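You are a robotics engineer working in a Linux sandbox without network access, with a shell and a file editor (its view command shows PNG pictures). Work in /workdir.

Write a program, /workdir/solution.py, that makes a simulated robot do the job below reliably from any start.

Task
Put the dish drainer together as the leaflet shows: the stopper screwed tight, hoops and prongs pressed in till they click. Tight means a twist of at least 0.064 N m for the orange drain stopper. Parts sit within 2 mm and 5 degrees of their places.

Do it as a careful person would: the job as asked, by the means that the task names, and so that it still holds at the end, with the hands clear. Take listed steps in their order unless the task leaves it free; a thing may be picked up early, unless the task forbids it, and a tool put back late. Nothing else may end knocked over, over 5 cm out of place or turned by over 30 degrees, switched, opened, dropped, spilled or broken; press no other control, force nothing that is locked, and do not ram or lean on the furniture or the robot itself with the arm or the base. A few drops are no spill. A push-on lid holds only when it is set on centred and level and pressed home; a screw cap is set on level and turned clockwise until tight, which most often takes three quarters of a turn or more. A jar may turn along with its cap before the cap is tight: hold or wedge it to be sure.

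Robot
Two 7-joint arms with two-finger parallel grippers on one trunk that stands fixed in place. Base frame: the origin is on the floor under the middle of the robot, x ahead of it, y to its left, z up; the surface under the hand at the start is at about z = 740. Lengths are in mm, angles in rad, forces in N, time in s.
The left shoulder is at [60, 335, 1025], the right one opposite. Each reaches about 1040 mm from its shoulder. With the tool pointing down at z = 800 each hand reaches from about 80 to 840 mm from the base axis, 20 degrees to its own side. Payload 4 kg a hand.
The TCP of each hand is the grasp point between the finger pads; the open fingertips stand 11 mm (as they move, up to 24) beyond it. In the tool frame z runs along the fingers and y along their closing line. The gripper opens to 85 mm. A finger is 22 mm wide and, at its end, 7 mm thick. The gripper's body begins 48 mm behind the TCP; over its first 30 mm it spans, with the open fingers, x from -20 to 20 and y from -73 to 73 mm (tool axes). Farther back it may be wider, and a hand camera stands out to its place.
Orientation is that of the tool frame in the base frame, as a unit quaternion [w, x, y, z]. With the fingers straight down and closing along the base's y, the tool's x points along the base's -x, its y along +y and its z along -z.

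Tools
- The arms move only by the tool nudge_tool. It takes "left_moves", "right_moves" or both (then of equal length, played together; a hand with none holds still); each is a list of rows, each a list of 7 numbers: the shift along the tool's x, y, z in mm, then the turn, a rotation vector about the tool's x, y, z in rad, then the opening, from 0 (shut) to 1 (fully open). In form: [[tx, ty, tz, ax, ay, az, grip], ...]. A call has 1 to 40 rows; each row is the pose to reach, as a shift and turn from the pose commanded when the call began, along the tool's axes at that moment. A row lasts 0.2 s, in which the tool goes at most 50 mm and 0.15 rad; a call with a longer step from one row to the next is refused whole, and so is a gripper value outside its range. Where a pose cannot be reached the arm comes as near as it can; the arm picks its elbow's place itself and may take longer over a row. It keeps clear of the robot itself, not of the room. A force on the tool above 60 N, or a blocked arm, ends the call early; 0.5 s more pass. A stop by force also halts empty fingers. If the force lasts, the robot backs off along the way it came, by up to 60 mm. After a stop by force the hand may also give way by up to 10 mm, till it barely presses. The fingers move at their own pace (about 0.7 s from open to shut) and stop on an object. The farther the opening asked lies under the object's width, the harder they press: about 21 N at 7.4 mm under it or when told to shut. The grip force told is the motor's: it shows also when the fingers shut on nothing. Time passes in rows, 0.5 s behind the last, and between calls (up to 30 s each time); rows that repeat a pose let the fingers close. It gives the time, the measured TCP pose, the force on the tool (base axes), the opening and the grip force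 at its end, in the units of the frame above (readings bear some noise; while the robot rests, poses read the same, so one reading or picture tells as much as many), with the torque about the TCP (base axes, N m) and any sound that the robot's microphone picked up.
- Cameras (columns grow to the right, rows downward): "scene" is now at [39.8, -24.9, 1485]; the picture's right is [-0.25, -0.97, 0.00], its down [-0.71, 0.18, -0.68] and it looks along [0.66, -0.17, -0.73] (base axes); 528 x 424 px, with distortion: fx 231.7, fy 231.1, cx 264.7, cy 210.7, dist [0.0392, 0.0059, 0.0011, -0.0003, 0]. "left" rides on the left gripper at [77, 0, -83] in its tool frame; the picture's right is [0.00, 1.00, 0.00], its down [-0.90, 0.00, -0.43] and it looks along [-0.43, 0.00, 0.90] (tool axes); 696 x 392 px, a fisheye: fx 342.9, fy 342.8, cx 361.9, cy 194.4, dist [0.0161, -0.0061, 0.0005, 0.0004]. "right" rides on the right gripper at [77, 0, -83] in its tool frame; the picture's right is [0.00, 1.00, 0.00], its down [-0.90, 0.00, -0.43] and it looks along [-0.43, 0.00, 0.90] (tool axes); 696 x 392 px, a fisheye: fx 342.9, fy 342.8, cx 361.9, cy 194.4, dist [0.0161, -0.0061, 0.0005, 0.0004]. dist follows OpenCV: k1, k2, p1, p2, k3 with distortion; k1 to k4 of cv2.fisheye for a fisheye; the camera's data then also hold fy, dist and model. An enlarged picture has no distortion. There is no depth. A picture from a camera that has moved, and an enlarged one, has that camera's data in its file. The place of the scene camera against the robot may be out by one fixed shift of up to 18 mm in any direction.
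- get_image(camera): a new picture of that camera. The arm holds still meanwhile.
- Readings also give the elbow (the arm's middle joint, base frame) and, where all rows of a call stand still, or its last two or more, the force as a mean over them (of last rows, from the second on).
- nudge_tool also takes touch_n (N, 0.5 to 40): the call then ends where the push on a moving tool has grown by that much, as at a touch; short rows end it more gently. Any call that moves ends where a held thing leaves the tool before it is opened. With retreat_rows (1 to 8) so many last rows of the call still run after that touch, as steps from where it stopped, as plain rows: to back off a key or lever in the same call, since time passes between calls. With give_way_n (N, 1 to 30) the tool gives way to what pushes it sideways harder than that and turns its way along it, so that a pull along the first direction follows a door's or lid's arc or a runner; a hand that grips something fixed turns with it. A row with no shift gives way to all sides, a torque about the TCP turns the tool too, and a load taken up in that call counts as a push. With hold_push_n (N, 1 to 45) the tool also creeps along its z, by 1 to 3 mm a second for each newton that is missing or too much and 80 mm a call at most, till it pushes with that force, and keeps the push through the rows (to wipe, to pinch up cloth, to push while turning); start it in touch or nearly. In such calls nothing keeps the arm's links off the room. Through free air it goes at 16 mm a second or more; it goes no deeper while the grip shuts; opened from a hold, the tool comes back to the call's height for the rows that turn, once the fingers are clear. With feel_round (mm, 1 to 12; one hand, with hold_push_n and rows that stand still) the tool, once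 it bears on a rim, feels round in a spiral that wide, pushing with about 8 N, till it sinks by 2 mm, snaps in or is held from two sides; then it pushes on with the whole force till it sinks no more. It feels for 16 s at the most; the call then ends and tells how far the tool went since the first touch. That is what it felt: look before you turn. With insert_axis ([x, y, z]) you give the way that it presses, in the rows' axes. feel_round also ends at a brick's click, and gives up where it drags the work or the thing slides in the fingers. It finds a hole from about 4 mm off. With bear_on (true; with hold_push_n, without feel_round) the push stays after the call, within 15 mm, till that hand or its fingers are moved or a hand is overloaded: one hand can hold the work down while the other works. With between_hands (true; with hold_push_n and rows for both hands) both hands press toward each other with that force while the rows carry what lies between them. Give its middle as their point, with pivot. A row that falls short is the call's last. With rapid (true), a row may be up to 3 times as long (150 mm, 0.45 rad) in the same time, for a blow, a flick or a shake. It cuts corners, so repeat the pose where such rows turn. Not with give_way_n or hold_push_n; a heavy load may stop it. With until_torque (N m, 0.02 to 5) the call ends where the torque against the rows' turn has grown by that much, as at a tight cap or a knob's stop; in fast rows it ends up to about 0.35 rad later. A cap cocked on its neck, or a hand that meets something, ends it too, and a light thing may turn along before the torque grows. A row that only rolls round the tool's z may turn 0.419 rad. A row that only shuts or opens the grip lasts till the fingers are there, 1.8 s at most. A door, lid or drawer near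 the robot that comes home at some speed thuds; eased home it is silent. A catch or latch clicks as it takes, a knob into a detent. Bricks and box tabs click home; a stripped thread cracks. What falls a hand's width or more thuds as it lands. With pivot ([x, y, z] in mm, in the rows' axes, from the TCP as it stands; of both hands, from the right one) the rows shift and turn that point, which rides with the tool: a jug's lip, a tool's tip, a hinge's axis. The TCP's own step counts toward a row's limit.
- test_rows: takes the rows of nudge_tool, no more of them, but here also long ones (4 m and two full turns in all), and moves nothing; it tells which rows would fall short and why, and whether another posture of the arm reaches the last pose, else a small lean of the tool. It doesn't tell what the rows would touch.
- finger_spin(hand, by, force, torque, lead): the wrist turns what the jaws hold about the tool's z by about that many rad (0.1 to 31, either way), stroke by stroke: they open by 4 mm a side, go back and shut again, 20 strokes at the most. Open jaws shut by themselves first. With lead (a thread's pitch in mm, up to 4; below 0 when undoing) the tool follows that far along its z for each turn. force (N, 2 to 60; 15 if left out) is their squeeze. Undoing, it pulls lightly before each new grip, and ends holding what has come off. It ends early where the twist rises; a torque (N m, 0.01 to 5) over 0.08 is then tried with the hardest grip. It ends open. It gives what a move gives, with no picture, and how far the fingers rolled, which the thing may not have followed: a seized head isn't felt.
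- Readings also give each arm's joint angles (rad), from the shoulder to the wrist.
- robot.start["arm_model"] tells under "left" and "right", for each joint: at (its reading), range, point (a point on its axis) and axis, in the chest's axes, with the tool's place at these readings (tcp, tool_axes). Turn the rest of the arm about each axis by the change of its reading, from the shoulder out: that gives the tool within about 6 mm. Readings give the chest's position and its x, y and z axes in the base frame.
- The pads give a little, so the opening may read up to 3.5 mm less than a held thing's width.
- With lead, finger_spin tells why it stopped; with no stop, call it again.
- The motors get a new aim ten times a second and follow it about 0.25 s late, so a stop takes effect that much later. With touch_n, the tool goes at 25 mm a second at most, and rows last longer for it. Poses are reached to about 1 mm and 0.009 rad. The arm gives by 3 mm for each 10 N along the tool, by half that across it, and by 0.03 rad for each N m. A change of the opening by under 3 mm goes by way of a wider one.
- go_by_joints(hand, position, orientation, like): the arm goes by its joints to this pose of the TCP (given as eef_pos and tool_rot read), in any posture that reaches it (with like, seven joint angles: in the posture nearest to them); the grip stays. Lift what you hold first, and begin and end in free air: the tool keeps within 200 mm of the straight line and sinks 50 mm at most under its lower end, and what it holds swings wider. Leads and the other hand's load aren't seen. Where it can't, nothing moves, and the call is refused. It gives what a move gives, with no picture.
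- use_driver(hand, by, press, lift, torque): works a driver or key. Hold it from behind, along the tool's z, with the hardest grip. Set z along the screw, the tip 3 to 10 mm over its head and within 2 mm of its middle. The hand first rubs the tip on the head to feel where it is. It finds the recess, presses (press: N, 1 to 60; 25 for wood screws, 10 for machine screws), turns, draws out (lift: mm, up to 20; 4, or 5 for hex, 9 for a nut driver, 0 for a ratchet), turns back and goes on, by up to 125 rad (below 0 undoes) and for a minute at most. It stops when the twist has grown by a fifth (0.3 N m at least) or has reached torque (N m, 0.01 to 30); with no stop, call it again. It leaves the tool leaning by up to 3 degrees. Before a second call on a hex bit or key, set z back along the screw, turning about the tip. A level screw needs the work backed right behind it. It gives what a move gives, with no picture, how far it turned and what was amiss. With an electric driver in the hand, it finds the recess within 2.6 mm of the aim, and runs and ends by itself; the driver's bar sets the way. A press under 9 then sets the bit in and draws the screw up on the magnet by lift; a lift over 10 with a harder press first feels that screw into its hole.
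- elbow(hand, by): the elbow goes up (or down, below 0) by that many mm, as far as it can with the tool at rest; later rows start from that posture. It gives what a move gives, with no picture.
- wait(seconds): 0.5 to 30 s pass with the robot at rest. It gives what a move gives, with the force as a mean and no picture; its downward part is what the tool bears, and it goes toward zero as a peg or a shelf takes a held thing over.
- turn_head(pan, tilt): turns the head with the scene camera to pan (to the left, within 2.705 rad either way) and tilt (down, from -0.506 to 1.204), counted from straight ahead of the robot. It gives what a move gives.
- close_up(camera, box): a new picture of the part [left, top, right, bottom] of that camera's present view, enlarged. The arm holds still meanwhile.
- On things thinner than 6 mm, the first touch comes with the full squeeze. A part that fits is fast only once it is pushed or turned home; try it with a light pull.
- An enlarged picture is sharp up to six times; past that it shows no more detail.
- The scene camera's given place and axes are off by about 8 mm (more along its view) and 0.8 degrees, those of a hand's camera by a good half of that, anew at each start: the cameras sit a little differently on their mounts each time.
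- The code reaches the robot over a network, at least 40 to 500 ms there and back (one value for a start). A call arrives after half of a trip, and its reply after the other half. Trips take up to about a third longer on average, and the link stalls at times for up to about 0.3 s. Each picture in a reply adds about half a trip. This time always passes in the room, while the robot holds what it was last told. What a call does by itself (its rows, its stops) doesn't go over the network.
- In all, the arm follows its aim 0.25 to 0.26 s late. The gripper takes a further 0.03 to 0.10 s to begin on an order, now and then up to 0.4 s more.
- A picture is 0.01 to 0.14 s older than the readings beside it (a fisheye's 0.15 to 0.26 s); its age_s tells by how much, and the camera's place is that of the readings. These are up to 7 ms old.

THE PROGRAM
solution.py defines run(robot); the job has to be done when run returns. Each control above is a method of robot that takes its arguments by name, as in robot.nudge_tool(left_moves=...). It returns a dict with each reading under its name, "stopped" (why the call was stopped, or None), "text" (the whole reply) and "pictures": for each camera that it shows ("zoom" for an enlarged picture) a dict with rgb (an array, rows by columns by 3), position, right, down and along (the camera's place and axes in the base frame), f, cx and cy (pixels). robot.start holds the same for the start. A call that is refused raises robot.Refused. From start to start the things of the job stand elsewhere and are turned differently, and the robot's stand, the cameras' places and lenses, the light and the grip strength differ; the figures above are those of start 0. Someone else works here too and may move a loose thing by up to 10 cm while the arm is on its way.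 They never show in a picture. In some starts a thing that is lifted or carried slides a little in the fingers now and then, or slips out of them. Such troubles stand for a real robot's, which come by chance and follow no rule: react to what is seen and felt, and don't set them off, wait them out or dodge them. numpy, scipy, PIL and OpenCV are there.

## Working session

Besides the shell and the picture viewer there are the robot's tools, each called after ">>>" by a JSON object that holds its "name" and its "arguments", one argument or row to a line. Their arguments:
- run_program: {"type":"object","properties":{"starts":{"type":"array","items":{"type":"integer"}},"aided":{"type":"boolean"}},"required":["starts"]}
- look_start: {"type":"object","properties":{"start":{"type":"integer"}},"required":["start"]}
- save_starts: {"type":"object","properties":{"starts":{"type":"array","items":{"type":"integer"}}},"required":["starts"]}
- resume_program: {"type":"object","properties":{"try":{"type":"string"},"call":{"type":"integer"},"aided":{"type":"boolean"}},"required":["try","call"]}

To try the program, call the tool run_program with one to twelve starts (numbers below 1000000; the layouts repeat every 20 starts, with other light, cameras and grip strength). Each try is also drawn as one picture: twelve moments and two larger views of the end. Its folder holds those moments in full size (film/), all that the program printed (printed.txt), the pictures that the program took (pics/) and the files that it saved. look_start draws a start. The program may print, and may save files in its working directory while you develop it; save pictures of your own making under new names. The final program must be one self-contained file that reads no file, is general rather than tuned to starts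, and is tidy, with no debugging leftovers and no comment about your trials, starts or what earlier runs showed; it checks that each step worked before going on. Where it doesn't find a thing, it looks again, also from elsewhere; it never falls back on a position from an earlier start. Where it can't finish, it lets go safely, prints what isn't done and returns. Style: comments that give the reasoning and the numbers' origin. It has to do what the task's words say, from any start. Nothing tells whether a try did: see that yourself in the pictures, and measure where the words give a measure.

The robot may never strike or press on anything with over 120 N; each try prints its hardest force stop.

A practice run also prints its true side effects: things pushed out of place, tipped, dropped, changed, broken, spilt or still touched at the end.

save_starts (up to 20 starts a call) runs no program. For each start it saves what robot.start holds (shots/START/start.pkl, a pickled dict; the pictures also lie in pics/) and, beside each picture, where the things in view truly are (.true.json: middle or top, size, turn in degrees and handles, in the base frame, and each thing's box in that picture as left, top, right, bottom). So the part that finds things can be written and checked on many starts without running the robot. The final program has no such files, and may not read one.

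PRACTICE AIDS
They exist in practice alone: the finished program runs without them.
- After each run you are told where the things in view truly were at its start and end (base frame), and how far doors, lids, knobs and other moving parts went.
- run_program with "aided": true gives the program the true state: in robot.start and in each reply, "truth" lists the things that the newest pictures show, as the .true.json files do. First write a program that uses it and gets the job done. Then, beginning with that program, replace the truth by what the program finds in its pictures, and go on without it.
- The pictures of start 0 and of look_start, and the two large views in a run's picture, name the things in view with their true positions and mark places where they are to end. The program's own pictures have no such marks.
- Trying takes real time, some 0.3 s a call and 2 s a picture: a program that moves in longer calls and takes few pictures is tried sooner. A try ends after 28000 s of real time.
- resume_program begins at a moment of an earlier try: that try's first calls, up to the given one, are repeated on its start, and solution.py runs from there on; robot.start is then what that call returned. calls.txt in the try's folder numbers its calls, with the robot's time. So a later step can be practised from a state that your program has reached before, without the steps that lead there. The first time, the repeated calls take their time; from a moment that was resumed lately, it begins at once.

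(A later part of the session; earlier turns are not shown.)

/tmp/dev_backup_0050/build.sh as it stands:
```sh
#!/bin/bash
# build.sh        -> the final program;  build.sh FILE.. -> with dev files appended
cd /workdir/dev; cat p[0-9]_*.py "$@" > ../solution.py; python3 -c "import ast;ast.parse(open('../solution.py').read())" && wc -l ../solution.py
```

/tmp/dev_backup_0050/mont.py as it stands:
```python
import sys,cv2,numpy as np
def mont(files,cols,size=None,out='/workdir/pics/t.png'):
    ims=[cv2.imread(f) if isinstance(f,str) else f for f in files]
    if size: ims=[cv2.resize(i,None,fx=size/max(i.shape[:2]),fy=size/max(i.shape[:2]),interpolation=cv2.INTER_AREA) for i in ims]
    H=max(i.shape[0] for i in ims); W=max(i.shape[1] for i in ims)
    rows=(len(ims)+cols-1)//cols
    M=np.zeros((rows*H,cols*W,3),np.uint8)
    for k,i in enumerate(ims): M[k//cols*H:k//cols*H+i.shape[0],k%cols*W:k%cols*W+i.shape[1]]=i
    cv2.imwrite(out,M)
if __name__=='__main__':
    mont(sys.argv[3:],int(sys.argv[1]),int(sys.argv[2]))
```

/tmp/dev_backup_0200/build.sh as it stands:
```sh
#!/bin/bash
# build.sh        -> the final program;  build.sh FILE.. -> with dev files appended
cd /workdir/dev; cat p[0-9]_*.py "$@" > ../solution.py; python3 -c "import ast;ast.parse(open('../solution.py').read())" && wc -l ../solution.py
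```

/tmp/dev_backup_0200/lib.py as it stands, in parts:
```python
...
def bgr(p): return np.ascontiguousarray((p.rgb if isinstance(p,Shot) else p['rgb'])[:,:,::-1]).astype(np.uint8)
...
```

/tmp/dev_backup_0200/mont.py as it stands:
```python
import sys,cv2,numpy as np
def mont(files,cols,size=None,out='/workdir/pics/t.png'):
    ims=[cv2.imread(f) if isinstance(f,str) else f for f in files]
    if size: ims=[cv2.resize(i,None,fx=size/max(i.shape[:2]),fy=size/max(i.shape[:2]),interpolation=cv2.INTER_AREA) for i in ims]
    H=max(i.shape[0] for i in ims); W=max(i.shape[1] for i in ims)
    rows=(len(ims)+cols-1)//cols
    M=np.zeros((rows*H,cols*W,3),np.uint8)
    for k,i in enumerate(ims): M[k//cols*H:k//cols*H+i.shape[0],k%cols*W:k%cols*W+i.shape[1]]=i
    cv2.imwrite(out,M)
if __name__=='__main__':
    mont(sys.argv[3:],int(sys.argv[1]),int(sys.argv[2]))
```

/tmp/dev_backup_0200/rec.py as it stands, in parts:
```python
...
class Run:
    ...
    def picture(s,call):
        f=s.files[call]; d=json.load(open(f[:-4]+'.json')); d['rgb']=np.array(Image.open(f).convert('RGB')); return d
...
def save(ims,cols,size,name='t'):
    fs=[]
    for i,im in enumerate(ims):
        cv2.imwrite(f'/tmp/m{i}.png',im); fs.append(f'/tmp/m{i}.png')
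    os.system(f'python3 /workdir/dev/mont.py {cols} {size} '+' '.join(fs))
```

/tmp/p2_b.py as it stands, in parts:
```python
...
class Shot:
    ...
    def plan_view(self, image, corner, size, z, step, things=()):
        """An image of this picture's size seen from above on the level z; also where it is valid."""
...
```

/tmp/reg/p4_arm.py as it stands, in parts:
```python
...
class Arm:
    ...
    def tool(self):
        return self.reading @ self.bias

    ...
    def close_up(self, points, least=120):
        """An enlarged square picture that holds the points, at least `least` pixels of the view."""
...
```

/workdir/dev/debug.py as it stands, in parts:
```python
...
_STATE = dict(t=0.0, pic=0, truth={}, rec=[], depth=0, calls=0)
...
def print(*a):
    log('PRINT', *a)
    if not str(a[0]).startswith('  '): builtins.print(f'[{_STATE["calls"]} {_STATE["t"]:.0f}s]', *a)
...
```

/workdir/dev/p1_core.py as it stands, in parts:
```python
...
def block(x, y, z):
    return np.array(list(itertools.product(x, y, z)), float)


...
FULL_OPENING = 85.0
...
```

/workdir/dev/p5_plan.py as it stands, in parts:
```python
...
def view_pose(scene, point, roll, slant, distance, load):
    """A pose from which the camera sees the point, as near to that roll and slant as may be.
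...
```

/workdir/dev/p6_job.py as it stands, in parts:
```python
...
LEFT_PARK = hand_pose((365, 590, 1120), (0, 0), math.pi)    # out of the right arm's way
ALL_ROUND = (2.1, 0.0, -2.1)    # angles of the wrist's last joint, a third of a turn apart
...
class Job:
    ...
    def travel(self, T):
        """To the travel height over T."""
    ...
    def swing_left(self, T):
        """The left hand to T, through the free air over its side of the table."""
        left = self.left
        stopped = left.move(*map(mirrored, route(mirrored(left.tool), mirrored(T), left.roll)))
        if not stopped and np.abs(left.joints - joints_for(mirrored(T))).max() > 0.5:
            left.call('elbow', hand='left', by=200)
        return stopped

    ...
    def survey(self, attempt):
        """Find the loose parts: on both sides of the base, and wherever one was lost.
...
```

```bash
cd /workdir/dev; export OMP_NUM_THREADS=1 OPENBLAS_NUM_THREADS=1; cat lib.py t61.py lg.sh; grep -v '^\[ *[0-9]* *[0-9.]*\]      ' ../runs/022_start224/log.txt | head -60 | cut -c1-220
```

```text
import sys,glob,time,pickle,os
DBG=[]
exec(''.join(open(f).read() for f in sorted(glob.glob('/workdir/dev/p[0-9]_*.py'))).replace('fits.append((share + value + bonus, T))','fits.append((share + value + bonus, T)); DBG.append((model.name, anywhere, T, share, value, bonus))'))
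sys.path.insert(0,'/workdir/dev')
from mont import mont
def load(run,name):
    o=pickle.load(open(f'/workdir/runs/{run}/{name}.pkl','rb')); return list(o['pictures'].values())[0]
def draw(model,T,shot,im=None,reach=1.0,others=(),z=1):
    if im is None: im=cv2.resize(shot.rgb[:,:,::-1].astype(np.uint8),None,fx=z,fy=z,interpolation=cv2.INTER_CUBIC)
    M=inv(shot.frame)@T
    p,n,_,uv,mm,found=seek_edges(model,shot,M,reach,shot.cover(others))
    q=shot.pixels(apply(M,p)); ok=found&(np.abs(((q-uv)*n).sum(1))*mm<np.maximum(.45,1.1*mm))
    for a,k in zip(q,ok): cv2.circle(im,tuple((((a+.5)*z-.5)*16).round().astype(int)),16,(0,255,0) if k else (255,0,255),-1,cv2.LINE_AA,4)
    return im
def dataset(run):
    return pickle.load(open(f'/workdir/runs/{run}/data.pkl','rb'))
def bgr(p): return np.ascontiguousarray((p.rgb if isinstance(p,Shot) else p['rgb'])[:,:,::-1]).astype(np.uint8)
RUNS=sorted(os.path.basename(os.path.dirname(f)) for f in glob.glob('/workdir/runs/0[01][09]_*/data.pkl'))
def truths(D):
    out={}
    for d in D:
        for t in d['truth'] or []: out.setdefault(t['name'],{})[tuple(np.round(np.array(t['centre'])/20+.013))]=t
    R={}
    for k,v in out.items():
        l=[]
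        for t in v.values():
            if all(np.linalg.norm(np.array(t['centre'])-u['centre'])>8 for u in l): l.append(t)
        R[k]=l
    return R
def shots_of(D,tag,lens=np.eye(4),kind=None):
    tint=tint_of([Shot(d['picture'],d['gap'],lens) for d in D if d['tag']=='over'],740)
    return [Shot(d['picture'],d['gap'],lens,tint) for d in D if d['tag'].startswith(tag) and (kind is None or (kind=='raw')==('model' in d['picture']))]
from rec import *
R=Run(sys.argv[1]); save([bgr(R.picture(int(c))) for c in sys.argv[3:]],min(len(sys.argv)-3,3),int(sys.argv[2]))
#!/bin/bash
# lg.sh RUN FROM TO [width] : log lines of calls FROM..TO without clutter
awk -v a=$2 -v b=$3 '{c=substr($0,2,4)+0} c>=a && c<=b' /workdir/runs/$1*/log.txt | grep -v "\]       \[\|stands\|\] board" | sed -e 's/ q \[[^]]*\]//' -e "s/; the commanded pose now lies.*//" -e "s/{'touch_n': \([0-9]*\)}/t\1/" -e 's/  */ /g' | cut -c1-${4:-210}
[   2    8.4] == install stopper
[   2    8.4] == look_again stopper
[   2    8.4] == survey stopper
[   2    8.4] == find_base stopper
[  27   43.0] calibrate [ 0.9 -3.5 -4.1] [-0.0063  0.0055  0.0033] [672.3, -226.1, 751.7] tilt 0.0 yaw 88.6 [0.99 0.94 0.97 0.95 0.98] 
[  65   93.3] stands stopper 0 of 1 pics [59, 62, 65] 1.3s rss 275
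[  65   93.3] stands prong 0 of 4 pics [59, 62, 65] 1.2s rss 275
[  65   93.3] stands divider 0 of 1 pics [59, 62, 65] 1.1s rss 275
[  65   93.3] stands hoop 0 of 6 pics [59, 62, 65] 1.3s rss 279
[  65   93.3] find holder 1 of 1 pics [59, 62, 65] 9.3s rss 304
[  65   93.3] find stopper 0 of 1 pics [59, 62, 65] 8.5s rss 304
[  65   93.3] find prong 4 of 4 pics [59, 62, 65] 5.1s rss 304
[  65   93.3] find divider 1 of 1 pics [59, 62, 65] 7.5s rss 304
[  65   93.3] find hoop 5 of 6 pics [59, 62, 65] 9.9s rss 304
[  65   93.3] board hoop board [31.9, -587.9, 751.2] tilt 0.0 yaw 31.5
[  65   93.3] board fittings board [278.7, -683.2, 755.2] tilt 0.0 yaw -81.0
[  65   93.3] == take stopper
[  65   93.3] PRINT Looking again: no stopper is seen where it can be gripped.
[  65   93.3] == look_again stopper
[  65   93.3] == survey stopper
[  65   93.3] == find_base stopper
[  69  127.0]   fit base pics [68, 69] q 0.81 moved 3.1 [672.3, -229.1, 752.0] tilt 0.0 yaw 88.6 
[  69  127.0]   fit base pics [68, 69] q 0.98 moved 3.0 [672.4, -226.3, 752.3] tilt 0.0 yaw 88.6 
[  69  127.0]   fit base pics [68, 69] q 0.06 moved 3.7 [673.7, -226.1, 752.1] tilt 0.0 yaw -91.3 
[ 116  187.3] stands stopper 0 of 1 pics [110, 113, 116] 1.1s rss 304
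[ 116  187.3] stands prong 0 of 4 pics [110, 113, 116] 1.0s rss 304
[ 116  187.3] stands divider 0 of 1 pics [110, 113, 116] 1.0s rss 304
[ 116  187.3] stands hoop 0 of 6 pics [110, 113, 116] 1.1s rss 304
[ 116  187.3] find holder 1 of 1 pics [110, 113, 116] 8.4s rss 304
[ 116  187.3] find stopper 1 of 1 pics [110, 113, 116] 7.6s rss 307
[ 116  187.3] find prong 3 of 4 pics [110, 113, 116] 4.9s rss 307
[ 116  187.3] find divider 1 of 1 pics [110, 113, 116] 7.6s rss 307
[ 116  187.3] find hoop 2 of 6 pics [110, 113, 116] 12.4s rss 307
[ 116  187.3] board hoop board [50.0, -598.0, 751.8] tilt 0.0 yaw 90.0
[ 116  187.3] board fittings board [209.1, -696.6, 755.8] tilt 0.0 yaw -91.5
[ 116  187.3] == take stopper
[ 116  187.3] == study stopper
[ 125  233.3] find stopper 0 of 1 pics [119, 122, 125] 2.6s rss 307
[ 125  233.3] PRINT Looking again: no stopper is seen where it can be gripped.
[ 125  233.3] == look_again stopper
[ 125  233.3] == survey stopper
[ 125  233.3] == find_base stopper
[ 129  239.3]   fit base pics [128, 129] q 0.78 moved 3.2 [672.4, -229.4, 752.1] tilt 0.0 yaw 88.6 
[ 129  239.3]   fit base pics [128, 129] q 0.98 moved 3.0 [672.5, -226.5, 752.2] tilt 0.0 yaw 88.6 
[ 129  239.3]   fit base pics [128, 129] q 0.06 moved 2.7 [673.0, -227.3, 752.2] tilt 0.0 yaw -91.3 
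[ 182  304.1] stands stopper 0 of 1 pics [174, 177, 182] 1.3s rss 307
[ 182  304.1] stands divider 0 of 1 pics [174, 177, 182] 1.1s rss 307
[ 182  304.1] find holder 1 of 1 pics [174, 177, 182] 8.5s rss 307
[ 182  304.1] find stopper 1 of 1 pics [174, 177, 182] 8.0s rss 307
[ 182  304.1] find prong 3 of 4 pics [174, 177, 182] 4.9s rss 307
[ 182  304.1] find divider 1 of 1 pics [174, 177, 182] 6.5s rss 307
[ 182  304.1] find hoop 2 of 6 pics [174, 177, 182] 10.3s rss 307
[ 182  304.1] board fittings board [166.8, -914.7, 755.7] tilt 0.0 yaw -171.0
[ 182  304.1] == take stopper
[ 182  304.1] == study stopper
[ 191  347.9] find stopper 0 of 1 pics [185, 188, 191] 2.8s rss 307
[ 191  347.9] PRINT Looking again: no stopper is seen where it can be gripped.
[ 191  347.9] == look_again stopper
[ 191  347.9] == survey stopper
[ 191  347.9] == find_base stopper
```

```bash
cd /workdir/dev; export OMP_NUM_THREADS=1 OPENBLAS_NUM_THREADS=1; python3 - <<'E'
from rec import *
R=Run('022_start224'); print(list(R.files)[:40])
c=[k for k in R.files if 27<k<=65]
save([bgr(R.picture(k)) for k in c],3,640)
E
```

```text
[7, 10, 15, 18, 21, 24, 27, 30, 33, 36, 39, 42, 45, 48, 51, 56, 59, 62, 65, 68, 69, 72, 75, 78, 81, 84, 87, 90, 93, 96, 99, 102, 107, 110, 113, 116, 119, 122, 125, 128]
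```

View /workdir/pics/t.png

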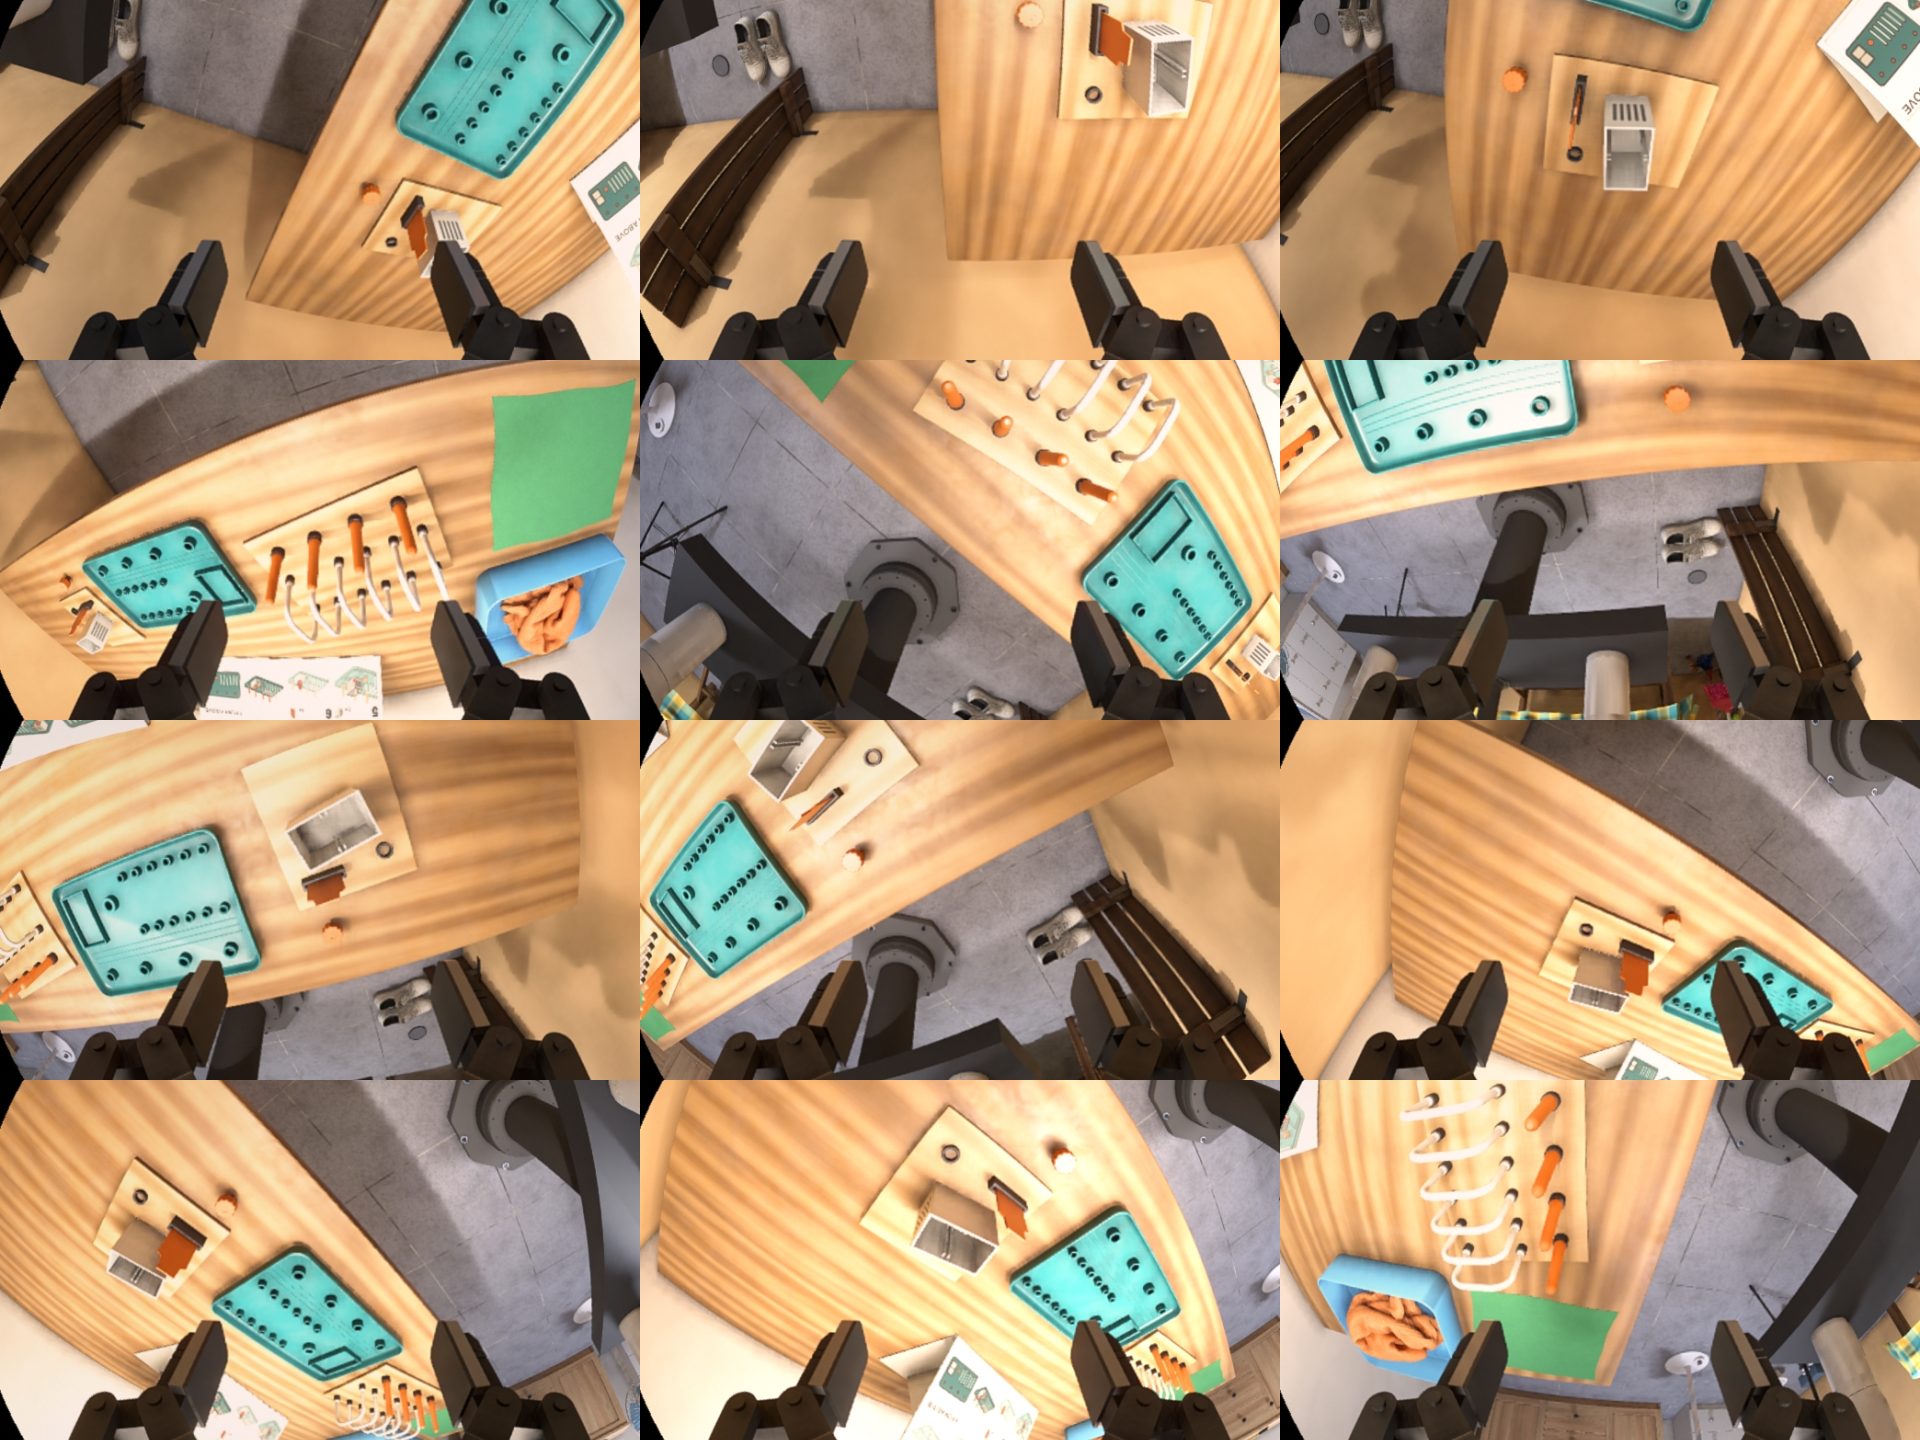

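```bash
cd /workdir/dev; export OMP_NUM_THREADS=1 OPENBLAS_NUM_THREADS=1; grep -A1 "find stopper 1" ../runs/022_start224/log.txt | cut -c1-200 | head -40; grep "== study\|== deliver\|PRINT" ../runs/022_start224/log.txt | cut -c1-150 | head -70
```

```text
[ 116  187.3] find stopper 1 of 1 pics [110, 113, 116] 7.6s rss 307
[ 116  187.3]       [656.2, 64.2, 764.2] tilt 31.2 yaw -87.7 
--
[ 182  304.1] find stopper 1 of 1 pics [174, 177, 182] 8.0s rss 307
[ 182  304.1]       [651.3, 125.7, 767.8] tilt 0.0 yaw -160.3 
--
[ 286  462.2] find stopper 1 of 1 pics [280, 283, 286] 13.1s rss 366
[ 286  462.2]       [642.5, 187.3, 764.1] tilt 0.0 yaw -163.2 
--
[ 393  630.3] find stopper 1 of 1 pics [387, 390, 393] 12.4s rss 366
[ 393  630.3]       [662.2, 65.7, 765.2] tilt 0.0 yaw -129.6 
--
[ 497  792.2] find stopper 1 of 1 pics [491, 494, 497] 14.5s rss 366
[ 497  792.2]       [639.5, 186.0, 759.3] tilt 11.9 yaw -69.7 
--
[ 685 1087.0] find stopper 1 of 1 pics [679, 682, 685] 12.0s rss 366
[ 685 1087.0]       [662.0, 66.5, 764.3] tilt 0.0 yaw -179.1 
--
[ 781 1232.2] find stopper 1 of 1 pics [775, 778, 781] 10.9s rss 367
[ 781 1232.2]       [647.3, 125.0, 767.0] tilt 21.4 yaw -51.3 
--
[ 885 1389.8] find stopper 1 of 1 pics [879, 882, 885] 11.9s rss 367
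[ 885 1389.8]       [657.4, 64.2, 759.4] tilt 39.9 yaw -3.9 
--
[1073 1675.0] find stopper 1 of 1 pics [1067, 1070, 1073] 12.6s rss 367
[1073 1675.0]       [639.4, 186.7, 767.3] tilt 0.0 yaw -47.0 
--
[1169 1829.4] find stopper 1 of 1 pics [1163, 1166, 1169] 12.6s rss 367
[1169 1829.4]       [596.2, -478.2, 757.2] tilt 119.8 yaw -22.9 
--
[1180 1877.8] find stopper 1 of 1 pics [1172, 1175, 1180] 2.0s rss 367
[1180 1877.8]       [596.7, -475.5, 754.9] tilt 0.0 yaw 69.9 
[  65   93.3] PRINT Looking again: no stopper is seen where it can be gripped.
[ 116  187.3] == study stopper
[ 125  233.3] PRINT Looking again: no stopper is seen where it can be gripped.
[ 182  304.1] == study stopper
[ 191  347.9] PRINT Looking again: no stopper is seen where it can be gripped.
[ 286  462.2] == study stopper
[ 295  509.1] PRINT Looking again: no stopper is seen where it can be gripped.
[ 393  630.3] == study stopper
[ 402  678.0] PRINT Looking again: no stopper is seen where it can be gripped.
[ 497  792.2] == study stopper
[ 506  840.1] PRINT Looking again: no stopper is seen where it can be gripped.
[ 599  953.7] PRINT Looking again: no stopper is seen where it can be gripped.
[ 685 1087.0] == study stopper
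[ 694 1131.5] PRINT Looking again: no stopper is seen where it can be gripped.
[ 781 1232.2] == study stopper
[ 790 1276.5] PRINT Looking again: no stopper is seen where it can be gripped.
[ 885 1389.8] == study stopper
[ 894 1434.5] PRINT Looking again: no stopper is seen where it can be gripped.
[ 982 1538.6] PRINT Looking again: no stopper is seen where it can be gripped.
[1073 1675.0] == study stopper
[1082 1722.8] PRINT Looking again: no stopper is seen where it can be gripped.
[1169 1829.4] == study stopper
[1191 1896.1] == deliver stopper
[1271 2057.2] == deliver prong
[1295 2091.5] == deliver prong
[1319 2125.9] == deliver prong
[1342 2159.7] == deliver prong
[1368 2198.4] == deliver hoop
[1401 2258.7] == deliver hoop
[1422 2288.9] PRINT Looking again: no hoop is seen where it can be gripped.
[1481 2394.1] == deliver hoop
[1505 2429.8] == deliver hoop
[1522 2455.3] PRINT Looking again: no hoop is seen where it can be gripped.
[1575 2522.2] PRINT Looking again: no hoop is seen where it can be gripped.
[1634 2618.4] PRINT Looking again: no hoop is seen where it can be gripped.
[1723 2750.2] PRINT Looking again: no hoop is seen where it can be gripped.
[1811 2883.6] PRINT Looking again: no hoop is seen where it can be gripped.
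[1898 3019.6] PRINT Looking again: no hoop is seen where it can be gripped.
[1985 3155.3] PRINT Looking again: no hoop is seen where it can be gripped.
[2079 3301.2] PRINT Looking again: no hoop is seen where it can be gripped.
[2171 3440.7] PRINT Looking again: no hoop is seen where it can be gripped.
[2264 3583.2] == study hoop
[2274 3632.2] PRINT Looking again: no hoop is seen where it can be gripped.
[2366 3746.7] PRINT Looking again: no hoop is seen where it can be gripped.
[2458 3879.9] PRINT Looking again: no hoop is seen where it can be gripped.
[2551 4017.5] PRINT Looking again: no hoop is seen where it can be gripped.
[2639 4149.2] PRINT Looking again: no hoop is seen where it can be gripped.
[2732 4286.1] == study hoop
[2742 4333.6] PRINT Looking again: no hoop is seen where it can be gripped.
[2833 4441.3] PRINT Looking again: no hoop is seen where it can be gripped.
[2834 4473.3] PRINT Not done: hoop, hoop, hoop, holder, divider.
```

```bash
cd /workdir/dev; export OMP_NUM_THREADS=1 OPENBLAS_NUM_THREADS=1; cp -r /workdir/dev /tmp/dev_0815 2>/dev/null; cat > mode_survey.py <<'E'


# survey only; each whole view is followed by two close-ups (burnt part, middle)
def _views(self, points, distance, slant, rolls=ALL_ROUND, zoom=0):
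    arm, shots = self.arm, []
    arm.opening = FULL_OPENING
    for roll in rolls[::-1] if arm.roll < 0 else rolls:
        left = list(points)
        while left:
            point = left.pop(np.argmin([np.linalg.norm(p - arm.tool[:3, 3]) for p in left]))
            T = view_pose(self.scene, point, roll, slant, distance, self.load)
            if T is not None:
                self.travel(T)
                shot = arm.picture(); shots.append(shot)
                if distance == 380:
                    red, valid = shot.plan_view(shot.rgb[..., 0], point[:2] - 200, (400, 400), point[2], 10.0)
                    burnt = point + (np.argwhere(valid & (red >= 250)) * 10.0 - 200) @ np.eye(2, 3)
                    a = arm.close_up(burnt) if len(burnt) > 30 else None
                    b = arm.close_up(point + block((-130, 130), (-130, 130), (0,)))
                    _STATE['rec'].append(dict(view=shot.call, point=point, nburnt=len(burnt), nvalid=int(valid.sum()), a=a and a.call, b=b.call))
    return shots
Job.views = _views
def _work(self):
    self.swing_left(LEFT_PARK)
    self.survey(0)
Job.work = _work
def _find_parts(*a): return []
E
./build.sh debug.py mode_survey.py
```

```text
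2254 ../solution.py
```

>>> {"name": "run_program", "arguments": {
  "starts": [224,1264,1344,88,2020,2000,2002,2021],
  "aided": true
}}

```text
start 224: the program ran to its end; ended at 100 s after 89 calls; force stops 0; side effects: none; picture: runs/026_start224/film.png
truly, at the start (base frame, mm): teal drainer base middle [671.0, -226.0, 751.0], turned 89.0 degrees; white cutlery holder middle [731.0, -507.0, 785.0], turned 15.0 degrees; orange cutlery divider middle [670.0, -484.0, 793.0], turned -85.0 degrees; white plate hoop middle [731.0, 214.0, 791.0], turned -81.0 degrees; white plate hoop middle [737.0, 172.0, 791.0], turned -81.0 degrees; white plate hoop middle [744.0, 131.0, 791.0], turned -81.0 degrees; white plate hoop middle [750.0, 89.0, 791.0], turned -81.0 degrees; white plate hoop middle [757.0, 48.0, 791.0], turned -81.0 degrees; white plate hoop middle [763.0, 6.0, 791.0], turned -81.0 degrees; orange glass prong middle [639.0, 184.0, 797.0], turned 99.0 degrees; orange glass prong middle [649.0, 125.0, 797.0], turned 99.0 degrees; orange glass prong middle [658.0, 65.0, 797.0], turned 99.0 degrees; orange glass prong middle [667.0, 6.0, 797.0], turned 99.0 degrees; orange drain stopper middle [596.0, -476.0, 754.0], turned -75.0 degrees; hoop board middle [712.0, 104.0, 750.0], turned -81.0 degrees; dish cloth middle [666.0, 444.0, 740.0], its own corners [[539.0, 574.0, 741.0], [534.0, 325.0, 741.0], [787.0, 318.0, 741.0], [791.0, 567.0, 741.0]], 100% lying open
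truly, at the end (base frame, mm): teal drainer base middle [671.0, -226.0, 751.0], turned 89.0 degrees; white cutlery holder middle [731.0, -507.0, 785.0], turned 15.0 degrees; orange cutlery divider middle [670.0, -484.0, 793.0], turned -85.0 degrees; white plate hoop middle [731.0, 214.0, 791.0], turned -81.0 degrees; white plate hoop middle [737.0, 172.0, 791.0], turned -81.0 degrees; white plate hoop middle [744.0, 131.0, 791.0], turned -81.0 degrees; white plate hoop middle [750.0, 89.0, 791.0], turned -81.0 degrees; white plate hoop middle [757.0, 48.0, 791.0], turned -81.0 degrees; white plate hoop middle [763.0, 6.0, 791.0], turned -81.0 degrees; orange glass prong middle [639.0, 184.0, 797.0], turned 99.0 degrees; orange glass prong middle [649.0, 125.0, 797.0], turned 99.0 degrees; orange glass prong middle [658.0, 65.0, 797.0], turned 99.0 degrees; orange glass prong middle [667.0, 6.0, 797.0], turned 99.0 degrees; orange drain stopper middle [596.0, -476.0, 754.0], turned -75.0 degrees; hoop board middle [712.0, 104.0, 750.0], turned -81.0 degrees
[89 100s] Not done: stopper, prong, prong, prong, prong, hoop, hoop, hoop, hoop, hoop, hoop, holder, divider.

start 1264: the program ran to its end; ended at 109 s after 90 calls; force stops 0; side effects: none; picture: runs/026_start1264/film.png
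truly, at the start (base frame, mm): teal drainer base middle [672.0, -226.0, 751.0], turned 89.0 degrees; white cutlery holder middle [731.0, -507.0, 785.0], turned 15.0 degrees; orange cutlery divider middle [670.0, -484.0, 793.0], turned -85.0 degrees; white plate hoop middle [731.0, 214.0, 791.0], turned -81.0 degrees; white plate hoop middle [737.0, 172.0, 791.0], turned -81.0 degrees; white plate hoop middle [744.0, 131.0, 791.0], turned -81.0 degrees; white plate hoop middle [750.0, 89.0, 791.0], turned -81.0 degrees; white plate hoop middle [757.0, 48.0, 791.0], turned -81.0 degrees; white plate hoop middle [763.0, 6.0, 791.0], turned -81.0 degrees; orange glass prong middle [639.0, 184.0, 797.0], turned 99.0 degrees; orange glass prong middle [649.0, 125.0, 797.0], turned 99.0 degrees; orange glass prong middle [658.0, 66.0, 797.0], turned 99.0 degrees; orange glass prong middle [667.0, 6.0, 797.0], turned 99.0 degrees; orange drain stopper middle [596.0, -476.0, 754.0], turned -75.0 degrees; hoop board middle [712.0, 105.0, 750.0], turned -81.0 degrees; dish cloth middle [666.0, 444.0, 740.0], its own corners [[538.0, 574.0, 741.0], [534.0, 325.0, 741.0], [787.0, 318.0, 741.0], [791.0, 568.0, 741.0]], 100% lying open
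truly, at the end (base frame, mm): teal drainer base middle [672.0, -226.0, 751.0], turned 89.0 degrees; white cutlery holder middle [731.0, -507.0, 785.0], turned 15.0 degrees; orange cutlery divider middle [670.0, -484.0, 793.0], turned -85.0 degrees; white plate hoop middle [731.0, 214.0, 791.0], turned -81.0 degrees; white plate hoop middle [737.0, 172.0, 791.0], turned -81.0 degrees; white plate hoop middle [744.0, 131.0, 791.0], turned -81.0 degrees; white plate hoop middle [750.0, 89.0, 791.0], turned -81.0 degrees; white plate hoop middle [757.0, 48.0, 791.0], turned -81.0 degrees; white plate hoop middle [763.0, 6.0, 791.0], turned -81.0 degrees; orange glass prong middle [639.0, 184.0, 797.0], turned 99.0 degrees; orange glass prong middle [649.0, 125.0, 797.0], turned 99.0 degrees; orange glass prong middle [658.0, 66.0, 797.0], turned 99.0 degrees; orange glass prong middle [667.0, 6.0, 797.0], turned 99.0 degrees; orange drain stopper middle [596.0, -476.0, 754.0], turned -75.0 degrees; hoop board middle [712.0, 105.0, 750.0], turned -81.0 degrees
[90 109s] Not done: stopper, prong, prong, prong, prong, hoop, hoop, hoop, hoop, hoop, hoop, holder, divider.

start 1344: the program ran to its end; ended at 103 s after 88 calls; force stops 0; side effects: none; picture: runs/026_start1344/film.png
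truly, at the start (base frame, mm): teal drainer base middle [672.0, -226.0, 751.0], turned 89.0 degrees; white cutlery holder middle [731.0, -507.0, 785.0], turned 15.0 degrees; orange cutlery divider middle [670.0, -484.0, 793.0], turned -85.0 degrees; white plate hoop middle [731.0, 214.0, 791.0], turned -81.0 degrees; white plate hoop middle [737.0, 172.0, 791.0], turned -81.0 degrees; white plate hoop middle [744.0, 131.0, 791.0], turned -81.0 degrees; white plate hoop middle [750.0, 89.0, 791.0], turned -81.0 degrees; white plate hoop middle [757.0, 48.0, 791.0], turned -81.0 degrees; white plate hoop middle [763.0, 6.0, 791.0], turned -81.0 degrees; orange glass prong middle [639.0, 184.0, 797.0], turned 99.0 degrees; orange glass prong middle [649.0, 125.0, 797.0], turned 99.0 degrees; orange glass prong middle [658.0, 66.0, 797.0], turned 99.0 degrees; orange glass prong middle [667.0, 6.0, 797.0], turned 99.0 degrees; orange drain stopper middle [596.0, -476.0, 754.0], turned -75.0 degrees; hoop board middle [712.0, 105.0, 750.0], turned -81.0 degrees; dish cloth middle [666.0, 444.0, 740.0], its own corners [[538.0, 574.0, 741.0], [534.0, 325.0, 741.0], [787.0, 318.0, 741.0], [791.0, 568.0, 741.0]], 100% lying open
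truly, at the end (base frame, mm): teal drainer base middle [672.0, -226.0, 751.0], turned 89.0 degrees; white cutlery holder middle [731.0, -507.0, 785.0], turned 15.0 degrees; orange cutlery divider middle [670.0, -484.0, 793.0], turned -85.0 degrees; white plate hoop middle [731.0, 214.0, 791.0], turned -81.0 degrees; white plate hoop middle [737.0, 172.0, 791.0], turned -81.0 degrees; white plate hoop middle [744.0, 131.0, 791.0], turned -81.0 degrees; white plate hoop middle [750.0, 89.0, 791.0], turned -81.0 degrees; white plate hoop middle [757.0, 48.0, 791.0], turned -81.0 degrees; white plate hoop middle [763.0, 6.0, 791.0], turned -81.0 degrees; orange glass prong middle [639.0, 184.0, 797.0], turned 99.0 degrees; orange glass prong middle [649.0, 125.0, 797.0], turned 99.0 degrees; orange glass prong middle [658.0, 66.0, 797.0], turned 99.0 degrees; orange glass prong middle [667.0, 6.0, 797.0], turned 99.0 degrees; orange drain stopper middle [596.0, -476.0, 754.0], turned -75.0 degrees; hoop board middle [712.0, 105.0, 750.0], turned -81.0 degrees
[88 103s] Not done: stopper, prong, prong, prong, prong, hoop, hoop, hoop, hoop, hoop, hoop, holder, divider.

start 88: the program ran to its end; ended at 121 s after 98 calls; force stops 0; side effects: none; picture: runs/026_start88/film.png
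truly, at the start (base frame, mm): teal drainer base middle [475.0, -277.0, 751.0], turned -19.0 degrees; white cutlery holder middle [519.0, -607.0, 782.0], turned 81.0 degrees; orange cutlery divider middle [330.0, -538.0, 793.0], turned -83.0 degrees; white plate hoop middle [441.0, 187.0, 791.0], turned -94.0 degrees; white plate hoop middle [438.0, 145.0, 791.0], turned -94.0 degrees; white plate hoop middle [436.0, 104.0, 791.0], turned -94.0 degrees; white plate hoop middle [433.0, 62.0, 791.0], turned -94.0 degrees; white plate hoop middle [430.0, 20.0, 791.0], turned -94.0 degrees; white plate hoop middle [428.0, -22.0, 791.0], turned -94.0 degrees; orange glass prong middle [345.0, 178.0, 797.0], turned 86.0 degrees; orange glass prong middle [341.0, 119.0, 797.0], turned 86.0 degrees; orange glass prong middle [338.0, 59.0, 797.0], turned 86.0 degrees; orange glass prong middle [334.0, -1.0, 797.0], turned 86.0 degrees; orange drain stopper middle [251.0, -444.0, 754.0], turned 14.0 degrees; hoop board middle [399.0, 85.0, 750.0], turned -94.0 degrees; orange t-shirt middle [661.0, 379.0, 775.0], its own corners (two of the hem, then the upper outer ends) [[633.0, 345.0, 746.0], [644.0, 403.0, 745.0], [629.0, 465.0, 745.0], [698.0, 331.0, 745.0]], the middle of its top edge [677.0, 436.0, 766.0], 20% lying open
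truly, at the end (base frame, mm): teal drainer base middle [475.0, -277.0, 751.0], turned -19.0 degrees; white cutlery holder middle [519.0, -607.0, 782.0], turned 81.0 degrees; orange cutlery divider middle [330.0, -538.0, 793.0], turned -83.0 degrees; white plate hoop middle [441.0, 187.0, 791.0], turned -94.0 degrees; white plate hoop middle [438.0, 145.0, 791.0], turned -94.0 degrees; white plate hoop middle [436.0, 104.0, 791.0], turned -94.0 degrees; white plate hoop middle [433.0, 62.0, 791.0], turned -94.0 degrees; white plate hoop middle [430.0, 20.0, 791.0], turned -94.0 degrees; white plate hoop middle [428.0, -22.0, 791.0], turned -94.0 degrees; orange glass prong middle [345.0, 178.0, 797.0], turned 86.0 degrees; orange glass prong middle [341.0, 119.0, 797.0], turned 86.0 degrees; orange glass prong middle [338.0, 59.0, 797.0], turned 86.0 degrees; orange glass prong middle [334.0, -1.0, 797.0], turned 86.0 degrees; orange drain stopper middle [251.0, -444.0, 754.0], turned 14.0 degrees; hoop board middle [399.0, 85.0, 750.0], turned -94.0 degrees; dish cloth middle [366.0, 394.0, 740.0], its own corners [[238.0, 524.0, 741.0], [234.0, 275.0, 741.0], [487.0, 268.0, 741.0], [491.0, 518.0, 741.0]], 100% lying open
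[98 120s] Not done: stopper, prong, prong, prong, prong, hoop, hoop, hoop, hoop, hoop, hoop, holder, divider.

start 2020: the program ran to its end; ended at 102 s after 91 calls; force stops 0; side effects: none; picture: runs/026_start2020/film.png
truly, at the start (base frame, mm): teal drainer base middle [699.0, -230.0, 751.0], turned 67.0 degrees; white cutlery holder middle [752.0, -513.0, 781.0], turned 131.0 degrees; orange cutlery divider middle [562.0, -495.0, 793.0], turned -88.0 degrees; white plate hoop middle [612.0, 214.0, 791.0], turned -85.0 degrees; white plate hoop middle [615.0, 172.0, 791.0], turned -85.0 degrees; white plate hoop middle [619.0, 130.0, 791.0], turned -85.0 degrees; white plate hoop middle [622.0, 88.0, 791.0], turned -85.0 degrees; white plate hoop middle [625.0, 46.0, 791.0], turned -85.0 degrees; white plate hoop middle [629.0, 4.0, 791.0], turned -85.0 degrees; orange glass prong middle [518.0, 191.0, 797.0], turned 95.0 degrees; orange glass prong middle [523.0, 131.0, 797.0], turned 95.0 degrees; orange glass prong middle [528.0, 72.0, 797.0], turned 95.0 degrees; orange glass prong middle [533.0, 12.0, 797.0], turned 95.0 degrees; orange drain stopper middle [489.0, -401.0, 754.0], turned 13.0 degrees; hoop board middle [585.0, 106.0, 750.0], turned -85.0 degrees; dish cloth middle [566.0, 444.0, 740.0], its own corners [[438.0, 574.0, 741.0], [434.0, 325.0, 741.0], [687.0, 318.0, 741.0], [691.0, 568.0, 741.0]], 100% lying open
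truly, at the end (base frame, mm): teal drainer base middle [699.0, -230.0, 751.0], turned 67.0 degrees; white cutlery holder middle [752.0, -513.0, 781.0], turned 131.0 degrees; orange cutlery divider middle [562.0, -495.0, 793.0], turned -88.0 degrees; white plate hoop middle [612.0, 214.0, 791.0], turned -85.0 degrees; white plate hoop middle [615.0, 172.0, 791.0], turned -85.0 degrees; white plate hoop middle [619.0, 130.0, 791.0], turned -85.0 degrees; white plate hoop middle [622.0, 88.0, 791.0], turned -85.0 degrees; white plate hoop middle [625.0, 46.0, 791.0], turned -85.0 degrees; white plate hoop middle [629.0, 4.0, 791.0], turned -85.0 degrees; orange glass prong middle [518.0, 191.0, 797.0], turned 95.0 degrees; orange glass prong middle [523.0, 131.0, 797.0], turned 95.0 degrees; orange glass prong middle [528.0, 72.0, 797.0], turned 95.0 degrees; orange glass prong middle [533.0, 12.0, 797.0], turned 95.0 degrees; orange drain stopper middle [489.0, -401.0, 754.0], turned 13.0 degrees; hoop board middle [585.0, 106.0, 750.0], turned -85.0 degrees
[91 102s] Not done: stopper, prong, prong, prong, prong, hoop, hoop, hoop, hoop, hoop, hoop, holder, divider.

start 2000: the program ran to its end; ended at 99 s after 84 calls; force stops 0; side effects: none; picture: runs/026_start2000/film.png
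truly, at the start (base frame, mm): teal drainer base middle [699.0, -230.0, 751.0], turned 67.0 degrees; white cutlery holder middle [752.0, -514.0, 781.0], turned 131.0 degrees; orange cutlery divider middle [562.0, -495.0, 793.0], turned -88.0 degrees; white plate hoop middle [612.0, 213.0, 791.0], turned -85.0 degrees; white plate hoop middle [615.0, 172.0, 791.0], turned -85.0 degrees; white plate hoop middle [619.0, 130.0, 791.0], turned -85.0 degrees; white plate hoop middle [622.0, 88.0, 791.0], turned -85.0 degrees; white plate hoop middle [625.0, 46.0, 791.0], turned -85.0 degrees; white plate hoop middle [629.0, 4.0, 791.0], turned -85.0 degrees; orange glass prong middle [518.0, 191.0, 797.0], turned 95.0 degrees; orange glass prong middle [523.0, 131.0, 797.0], turned 95.0 degrees; orange glass prong middle [528.0, 71.0, 797.0], turned 95.0 degrees; orange glass prong middle [533.0, 12.0, 797.0], turned 95.0 degrees; orange drain stopper middle [489.0, -401.0, 754.0], turned 13.0 degrees; hoop board middle [585.0, 106.0, 750.0], turned -85.0 degrees; fittings board middle [623.0, -528.0, 754.0], turned -88.0 degrees
truly, at the end (base frame, mm): teal drainer base middle [699.0, -230.0, 751.0], turned 67.0 degrees; white cutlery holder middle [752.0, -514.0, 781.0], turned 131.0 degrees; orange cutlery divider middle [562.0, -495.0, 793.0], turned -88.0 degrees; white plate hoop middle [612.0, 213.0, 791.0], turned -85.0 degrees; white plate hoop middle [615.0, 172.0, 791.0], turned -85.0 degrees; white plate hoop middle [619.0, 130.0, 791.0], turned -85.0 degrees; white plate hoop middle [622.0, 88.0, 791.0], turned -85.0 degrees; white plate hoop middle [625.0, 46.0, 791.0], turned -85.0 degrees; white plate hoop middle [629.0, 4.0, 791.0], turned -85.0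 degrees; orange glass prong middle [518.0, 191.0, 797.0], turned 95.0 degrees; orange glass prong middle [523.0, 131.0, 797.0], turned 95.0 degrees; orange glass prong middle [528.0, 71.0, 797.0], turned 95.0 degrees; orange glass prong middle [533.0, 12.0, 797.0], turned 95.0 degrees; orange drain stopper middle [489.0, -401.0, 754.0], turned 13.0 degrees; hoop board middle [585.0, 106.0, 750.0], turned -85.0 degrees
[84 99s] Not done: stopper, prong, prong, prong, prong, hoop, hoop, hoop, hoop, hoop, hoop, holder, divider.

start 2002: the program ran to its end; ended at 117 s after 92 calls; force stops 0; side effects: none; picture: runs/026_start2002/film.png
truly, at the start (base frame, mm): teal drainer base middle [514.0, -224.0, 751.0], turned 145.0 degrees; white cutlery holder middle [478.0, -560.0, 785.0], turned 80.0 degrees; orange cutlery divider middle [431.0, -472.0, 793.0], turned -96.0 degrees; white plate hoop middle [550.0, 214.0, 791.0], turned -86.0 degrees; white plate hoop middle [553.0, 172.0, 791.0], turned -86.0 degrees; white plate hoop middle [556.0, 131.0, 791.0], turned -86.0 degrees; white plate hoop middle [559.0, 89.0, 791.0], turned -86.0 degrees; white plate hoop middle [562.0, 47.0, 791.0], turned -86.0 degrees; white plate hoop middle [565.0, 5.0, 791.0], turned -86.0 degrees; orange glass prong middle [456.0, 193.0, 797.0], turned 94.0 degrees; orange glass prong middle [460.0, 133.0, 797.0], turned 94.0 degrees; orange glass prong middle [465.0, 73.0, 797.0], turned 94.0 degrees; orange glass prong middle [469.0, 13.0, 797.0], turned 94.0 degrees; orange drain stopper middle [635.0, -513.0, 754.0], turned 32.0 degrees; hoop board middle [522.0, 107.0, 750.0], turned -86.0 degrees; dish cloth middle [466.0, 444.0, 740.0], its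 own corners [[338.0, 574.0, 741.0], [334.0, 325.0, 741.0], [587.0, 318.0, 741.0], [591.0, 568.0, 741.0]], 100% lying open
truly, at the end (base frame, mm): teal drainer base middle [514.0, -224.0, 751.0], turned 145.0 degrees; white cutlery holder middle [478.0, -560.0, 785.0], turned 80.0 degrees; orange cutlery divider middle [431.0, -472.0, 793.0], turned -96.0 degrees; white plate hoop middle [550.0, 214.0, 791.0], turned -86.0 degrees; white plate hoop middle [553.0, 172.0, 791.0], turned -86.0 degrees; white plate hoop middle [556.0, 131.0, 791.0], turned -86.0 degrees; white plate hoop middle [559.0, 89.0, 791.0], turned -86.0 degrees; white plate hoop middle [562.0, 47.0, 791.0], turned -86.0 degrees; white plate hoop middle [565.0, 5.0, 791.0], turned -86.0 degrees; orange glass prong middle [456.0, 193.0, 797.0], turned 94.0 degrees; orange glass prong middle [460.0, 133.0, 797.0], turned 94.0 degrees; orange glass prong middle [465.0, 73.0, 797.0], turned 94.0 degrees; orange glass prong middle [469.0, 13.0, 797.0], turned 94.0 degrees; orange drain stopper middle [635.0, -513.0, 754.0], turned 32.0 degrees; hoop board middle [522.0, 107.0, 750.0], turned -86.0 degrees; dish cloth middle [466.0, 444.0, 740.0], its own corners [[338.0, 574.0, 741.0], [334.0, 325.0, 741.0], [587.0, 318.0, 741.0], [591.0, 568.0, 741.0]], 100% lying open
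[92 117s] Not done: stopper, prong, prong, prong, prong, hoop, hoop, hoop, hoop, hoop, hoop, holder, divider.

start 2021: the program ran to its end; ended at 105 s after 87 calls; force stops 0; side effects: none; picture: runs/026_start2021/film.png
truly, at the start (base frame, mm): teal drainer base middle [587.0, -243.0, 751.0], turned 83.0 degrees; white cutlery holder middle [368.0, -366.0, 776.0], turned -65.0 degrees; orange cutlery divider middle [429.0, -488.0, 793.0], turned -91.0 degrees; white plate hoop middle [544.0, 236.0, 791.0], turned -86.0 degrees; white plate hoop middle [547.0, 195.0, 791.0], turned -86.0 degrees; white plate hoop middle [550.0, 153.0, 791.0], turned -86.0 degrees; white plate hoop middle [553.0, 111.0, 791.0], turned -86.0 degrees; white plate hoop middle [556.0, 69.0, 791.0], turned -86.0 degrees; white plate hoop middle [559.0, 27.0, 791.0], turned -86.0 degrees; orange glass prong middle [451.0, 215.0, 797.0], turned 94.0 degrees; orange glass prong middle [455.0, 155.0, 797.0], turned 94.0 degrees; orange glass prong middle [459.0, 95.0, 797.0], turned 94.0 degrees; orange glass prong middle [463.0, 35.0, 797.0], turned 94.0 degrees; orange drain stopper middle [618.0, -460.0, 754.0], turned 31.0 degrees; hoop board middle [517.0, 129.0, 750.0], turned -86.0 degrees; dish cloth middle [466.0, 444.0, 740.0], its own corners [[338.0, 574.0, 741.0], [334.0, 325.0, 741.0], [587.0, 318.0, 741.0], [591.0, 568.0, 741.0]], 100% lying open
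truly, at the end (base frame, mm): teal drainer base middle [587.0, -243.0, 751.0], turned 83.0 degrees; white cutlery holder middle [368.0, -366.0, 776.0], turned -65.0 degrees; orange cutlery divider middle [429.0, -488.0, 793.0], turned -91.0 degrees; white plate hoop middle [544.0, 236.0, 791.0], turned -86.0 degrees; white plate hoop middle [547.0, 195.0, 791.0], turned -86.0 degrees; white plate hoop middle [550.0, 153.0, 791.0], turned -86.0 degrees; white plate hoop middle [553.0, 111.0, 791.0], turned -86.0 degrees; white plate hoop middle [556.0, 69.0, 791.0], turned -86.0 degrees; white plate hoop middle [559.0, 27.0, 791.0], turned -86.0 degrees; orange glass prong middle [451.0, 215.0, 797.0], turned 94.0 degrees; orange glass prong middle [455.0, 155.0, 797.0], turned 94.0 degrees; orange glass prong middle [459.0, 95.0, 797.0], turned 94.0 degrees; orange glass prong middle [463.0, 35.0, 797.0], turned 94.0 degrees; orange drain stopper middle [618.0, -460.0, 754.0], turned 31.0 degrees; hoop board middle [517.0, 129.0, 750.0], turned -86.0 degrees; dish cloth middle [466.0, 444.0, 740.0], its own corners [[338.0, 574.0, 741.0], [334.0, 325.0, 741.0], [587.0, 318.0, 741.0], [591.0, 568.0, 741.0]], 100% lying open
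[87 105s] Not done: stopper, prong, prong, prong, prong, hoop, hoop, hoop, hoop, hoop, hoop, holder, divider.
```

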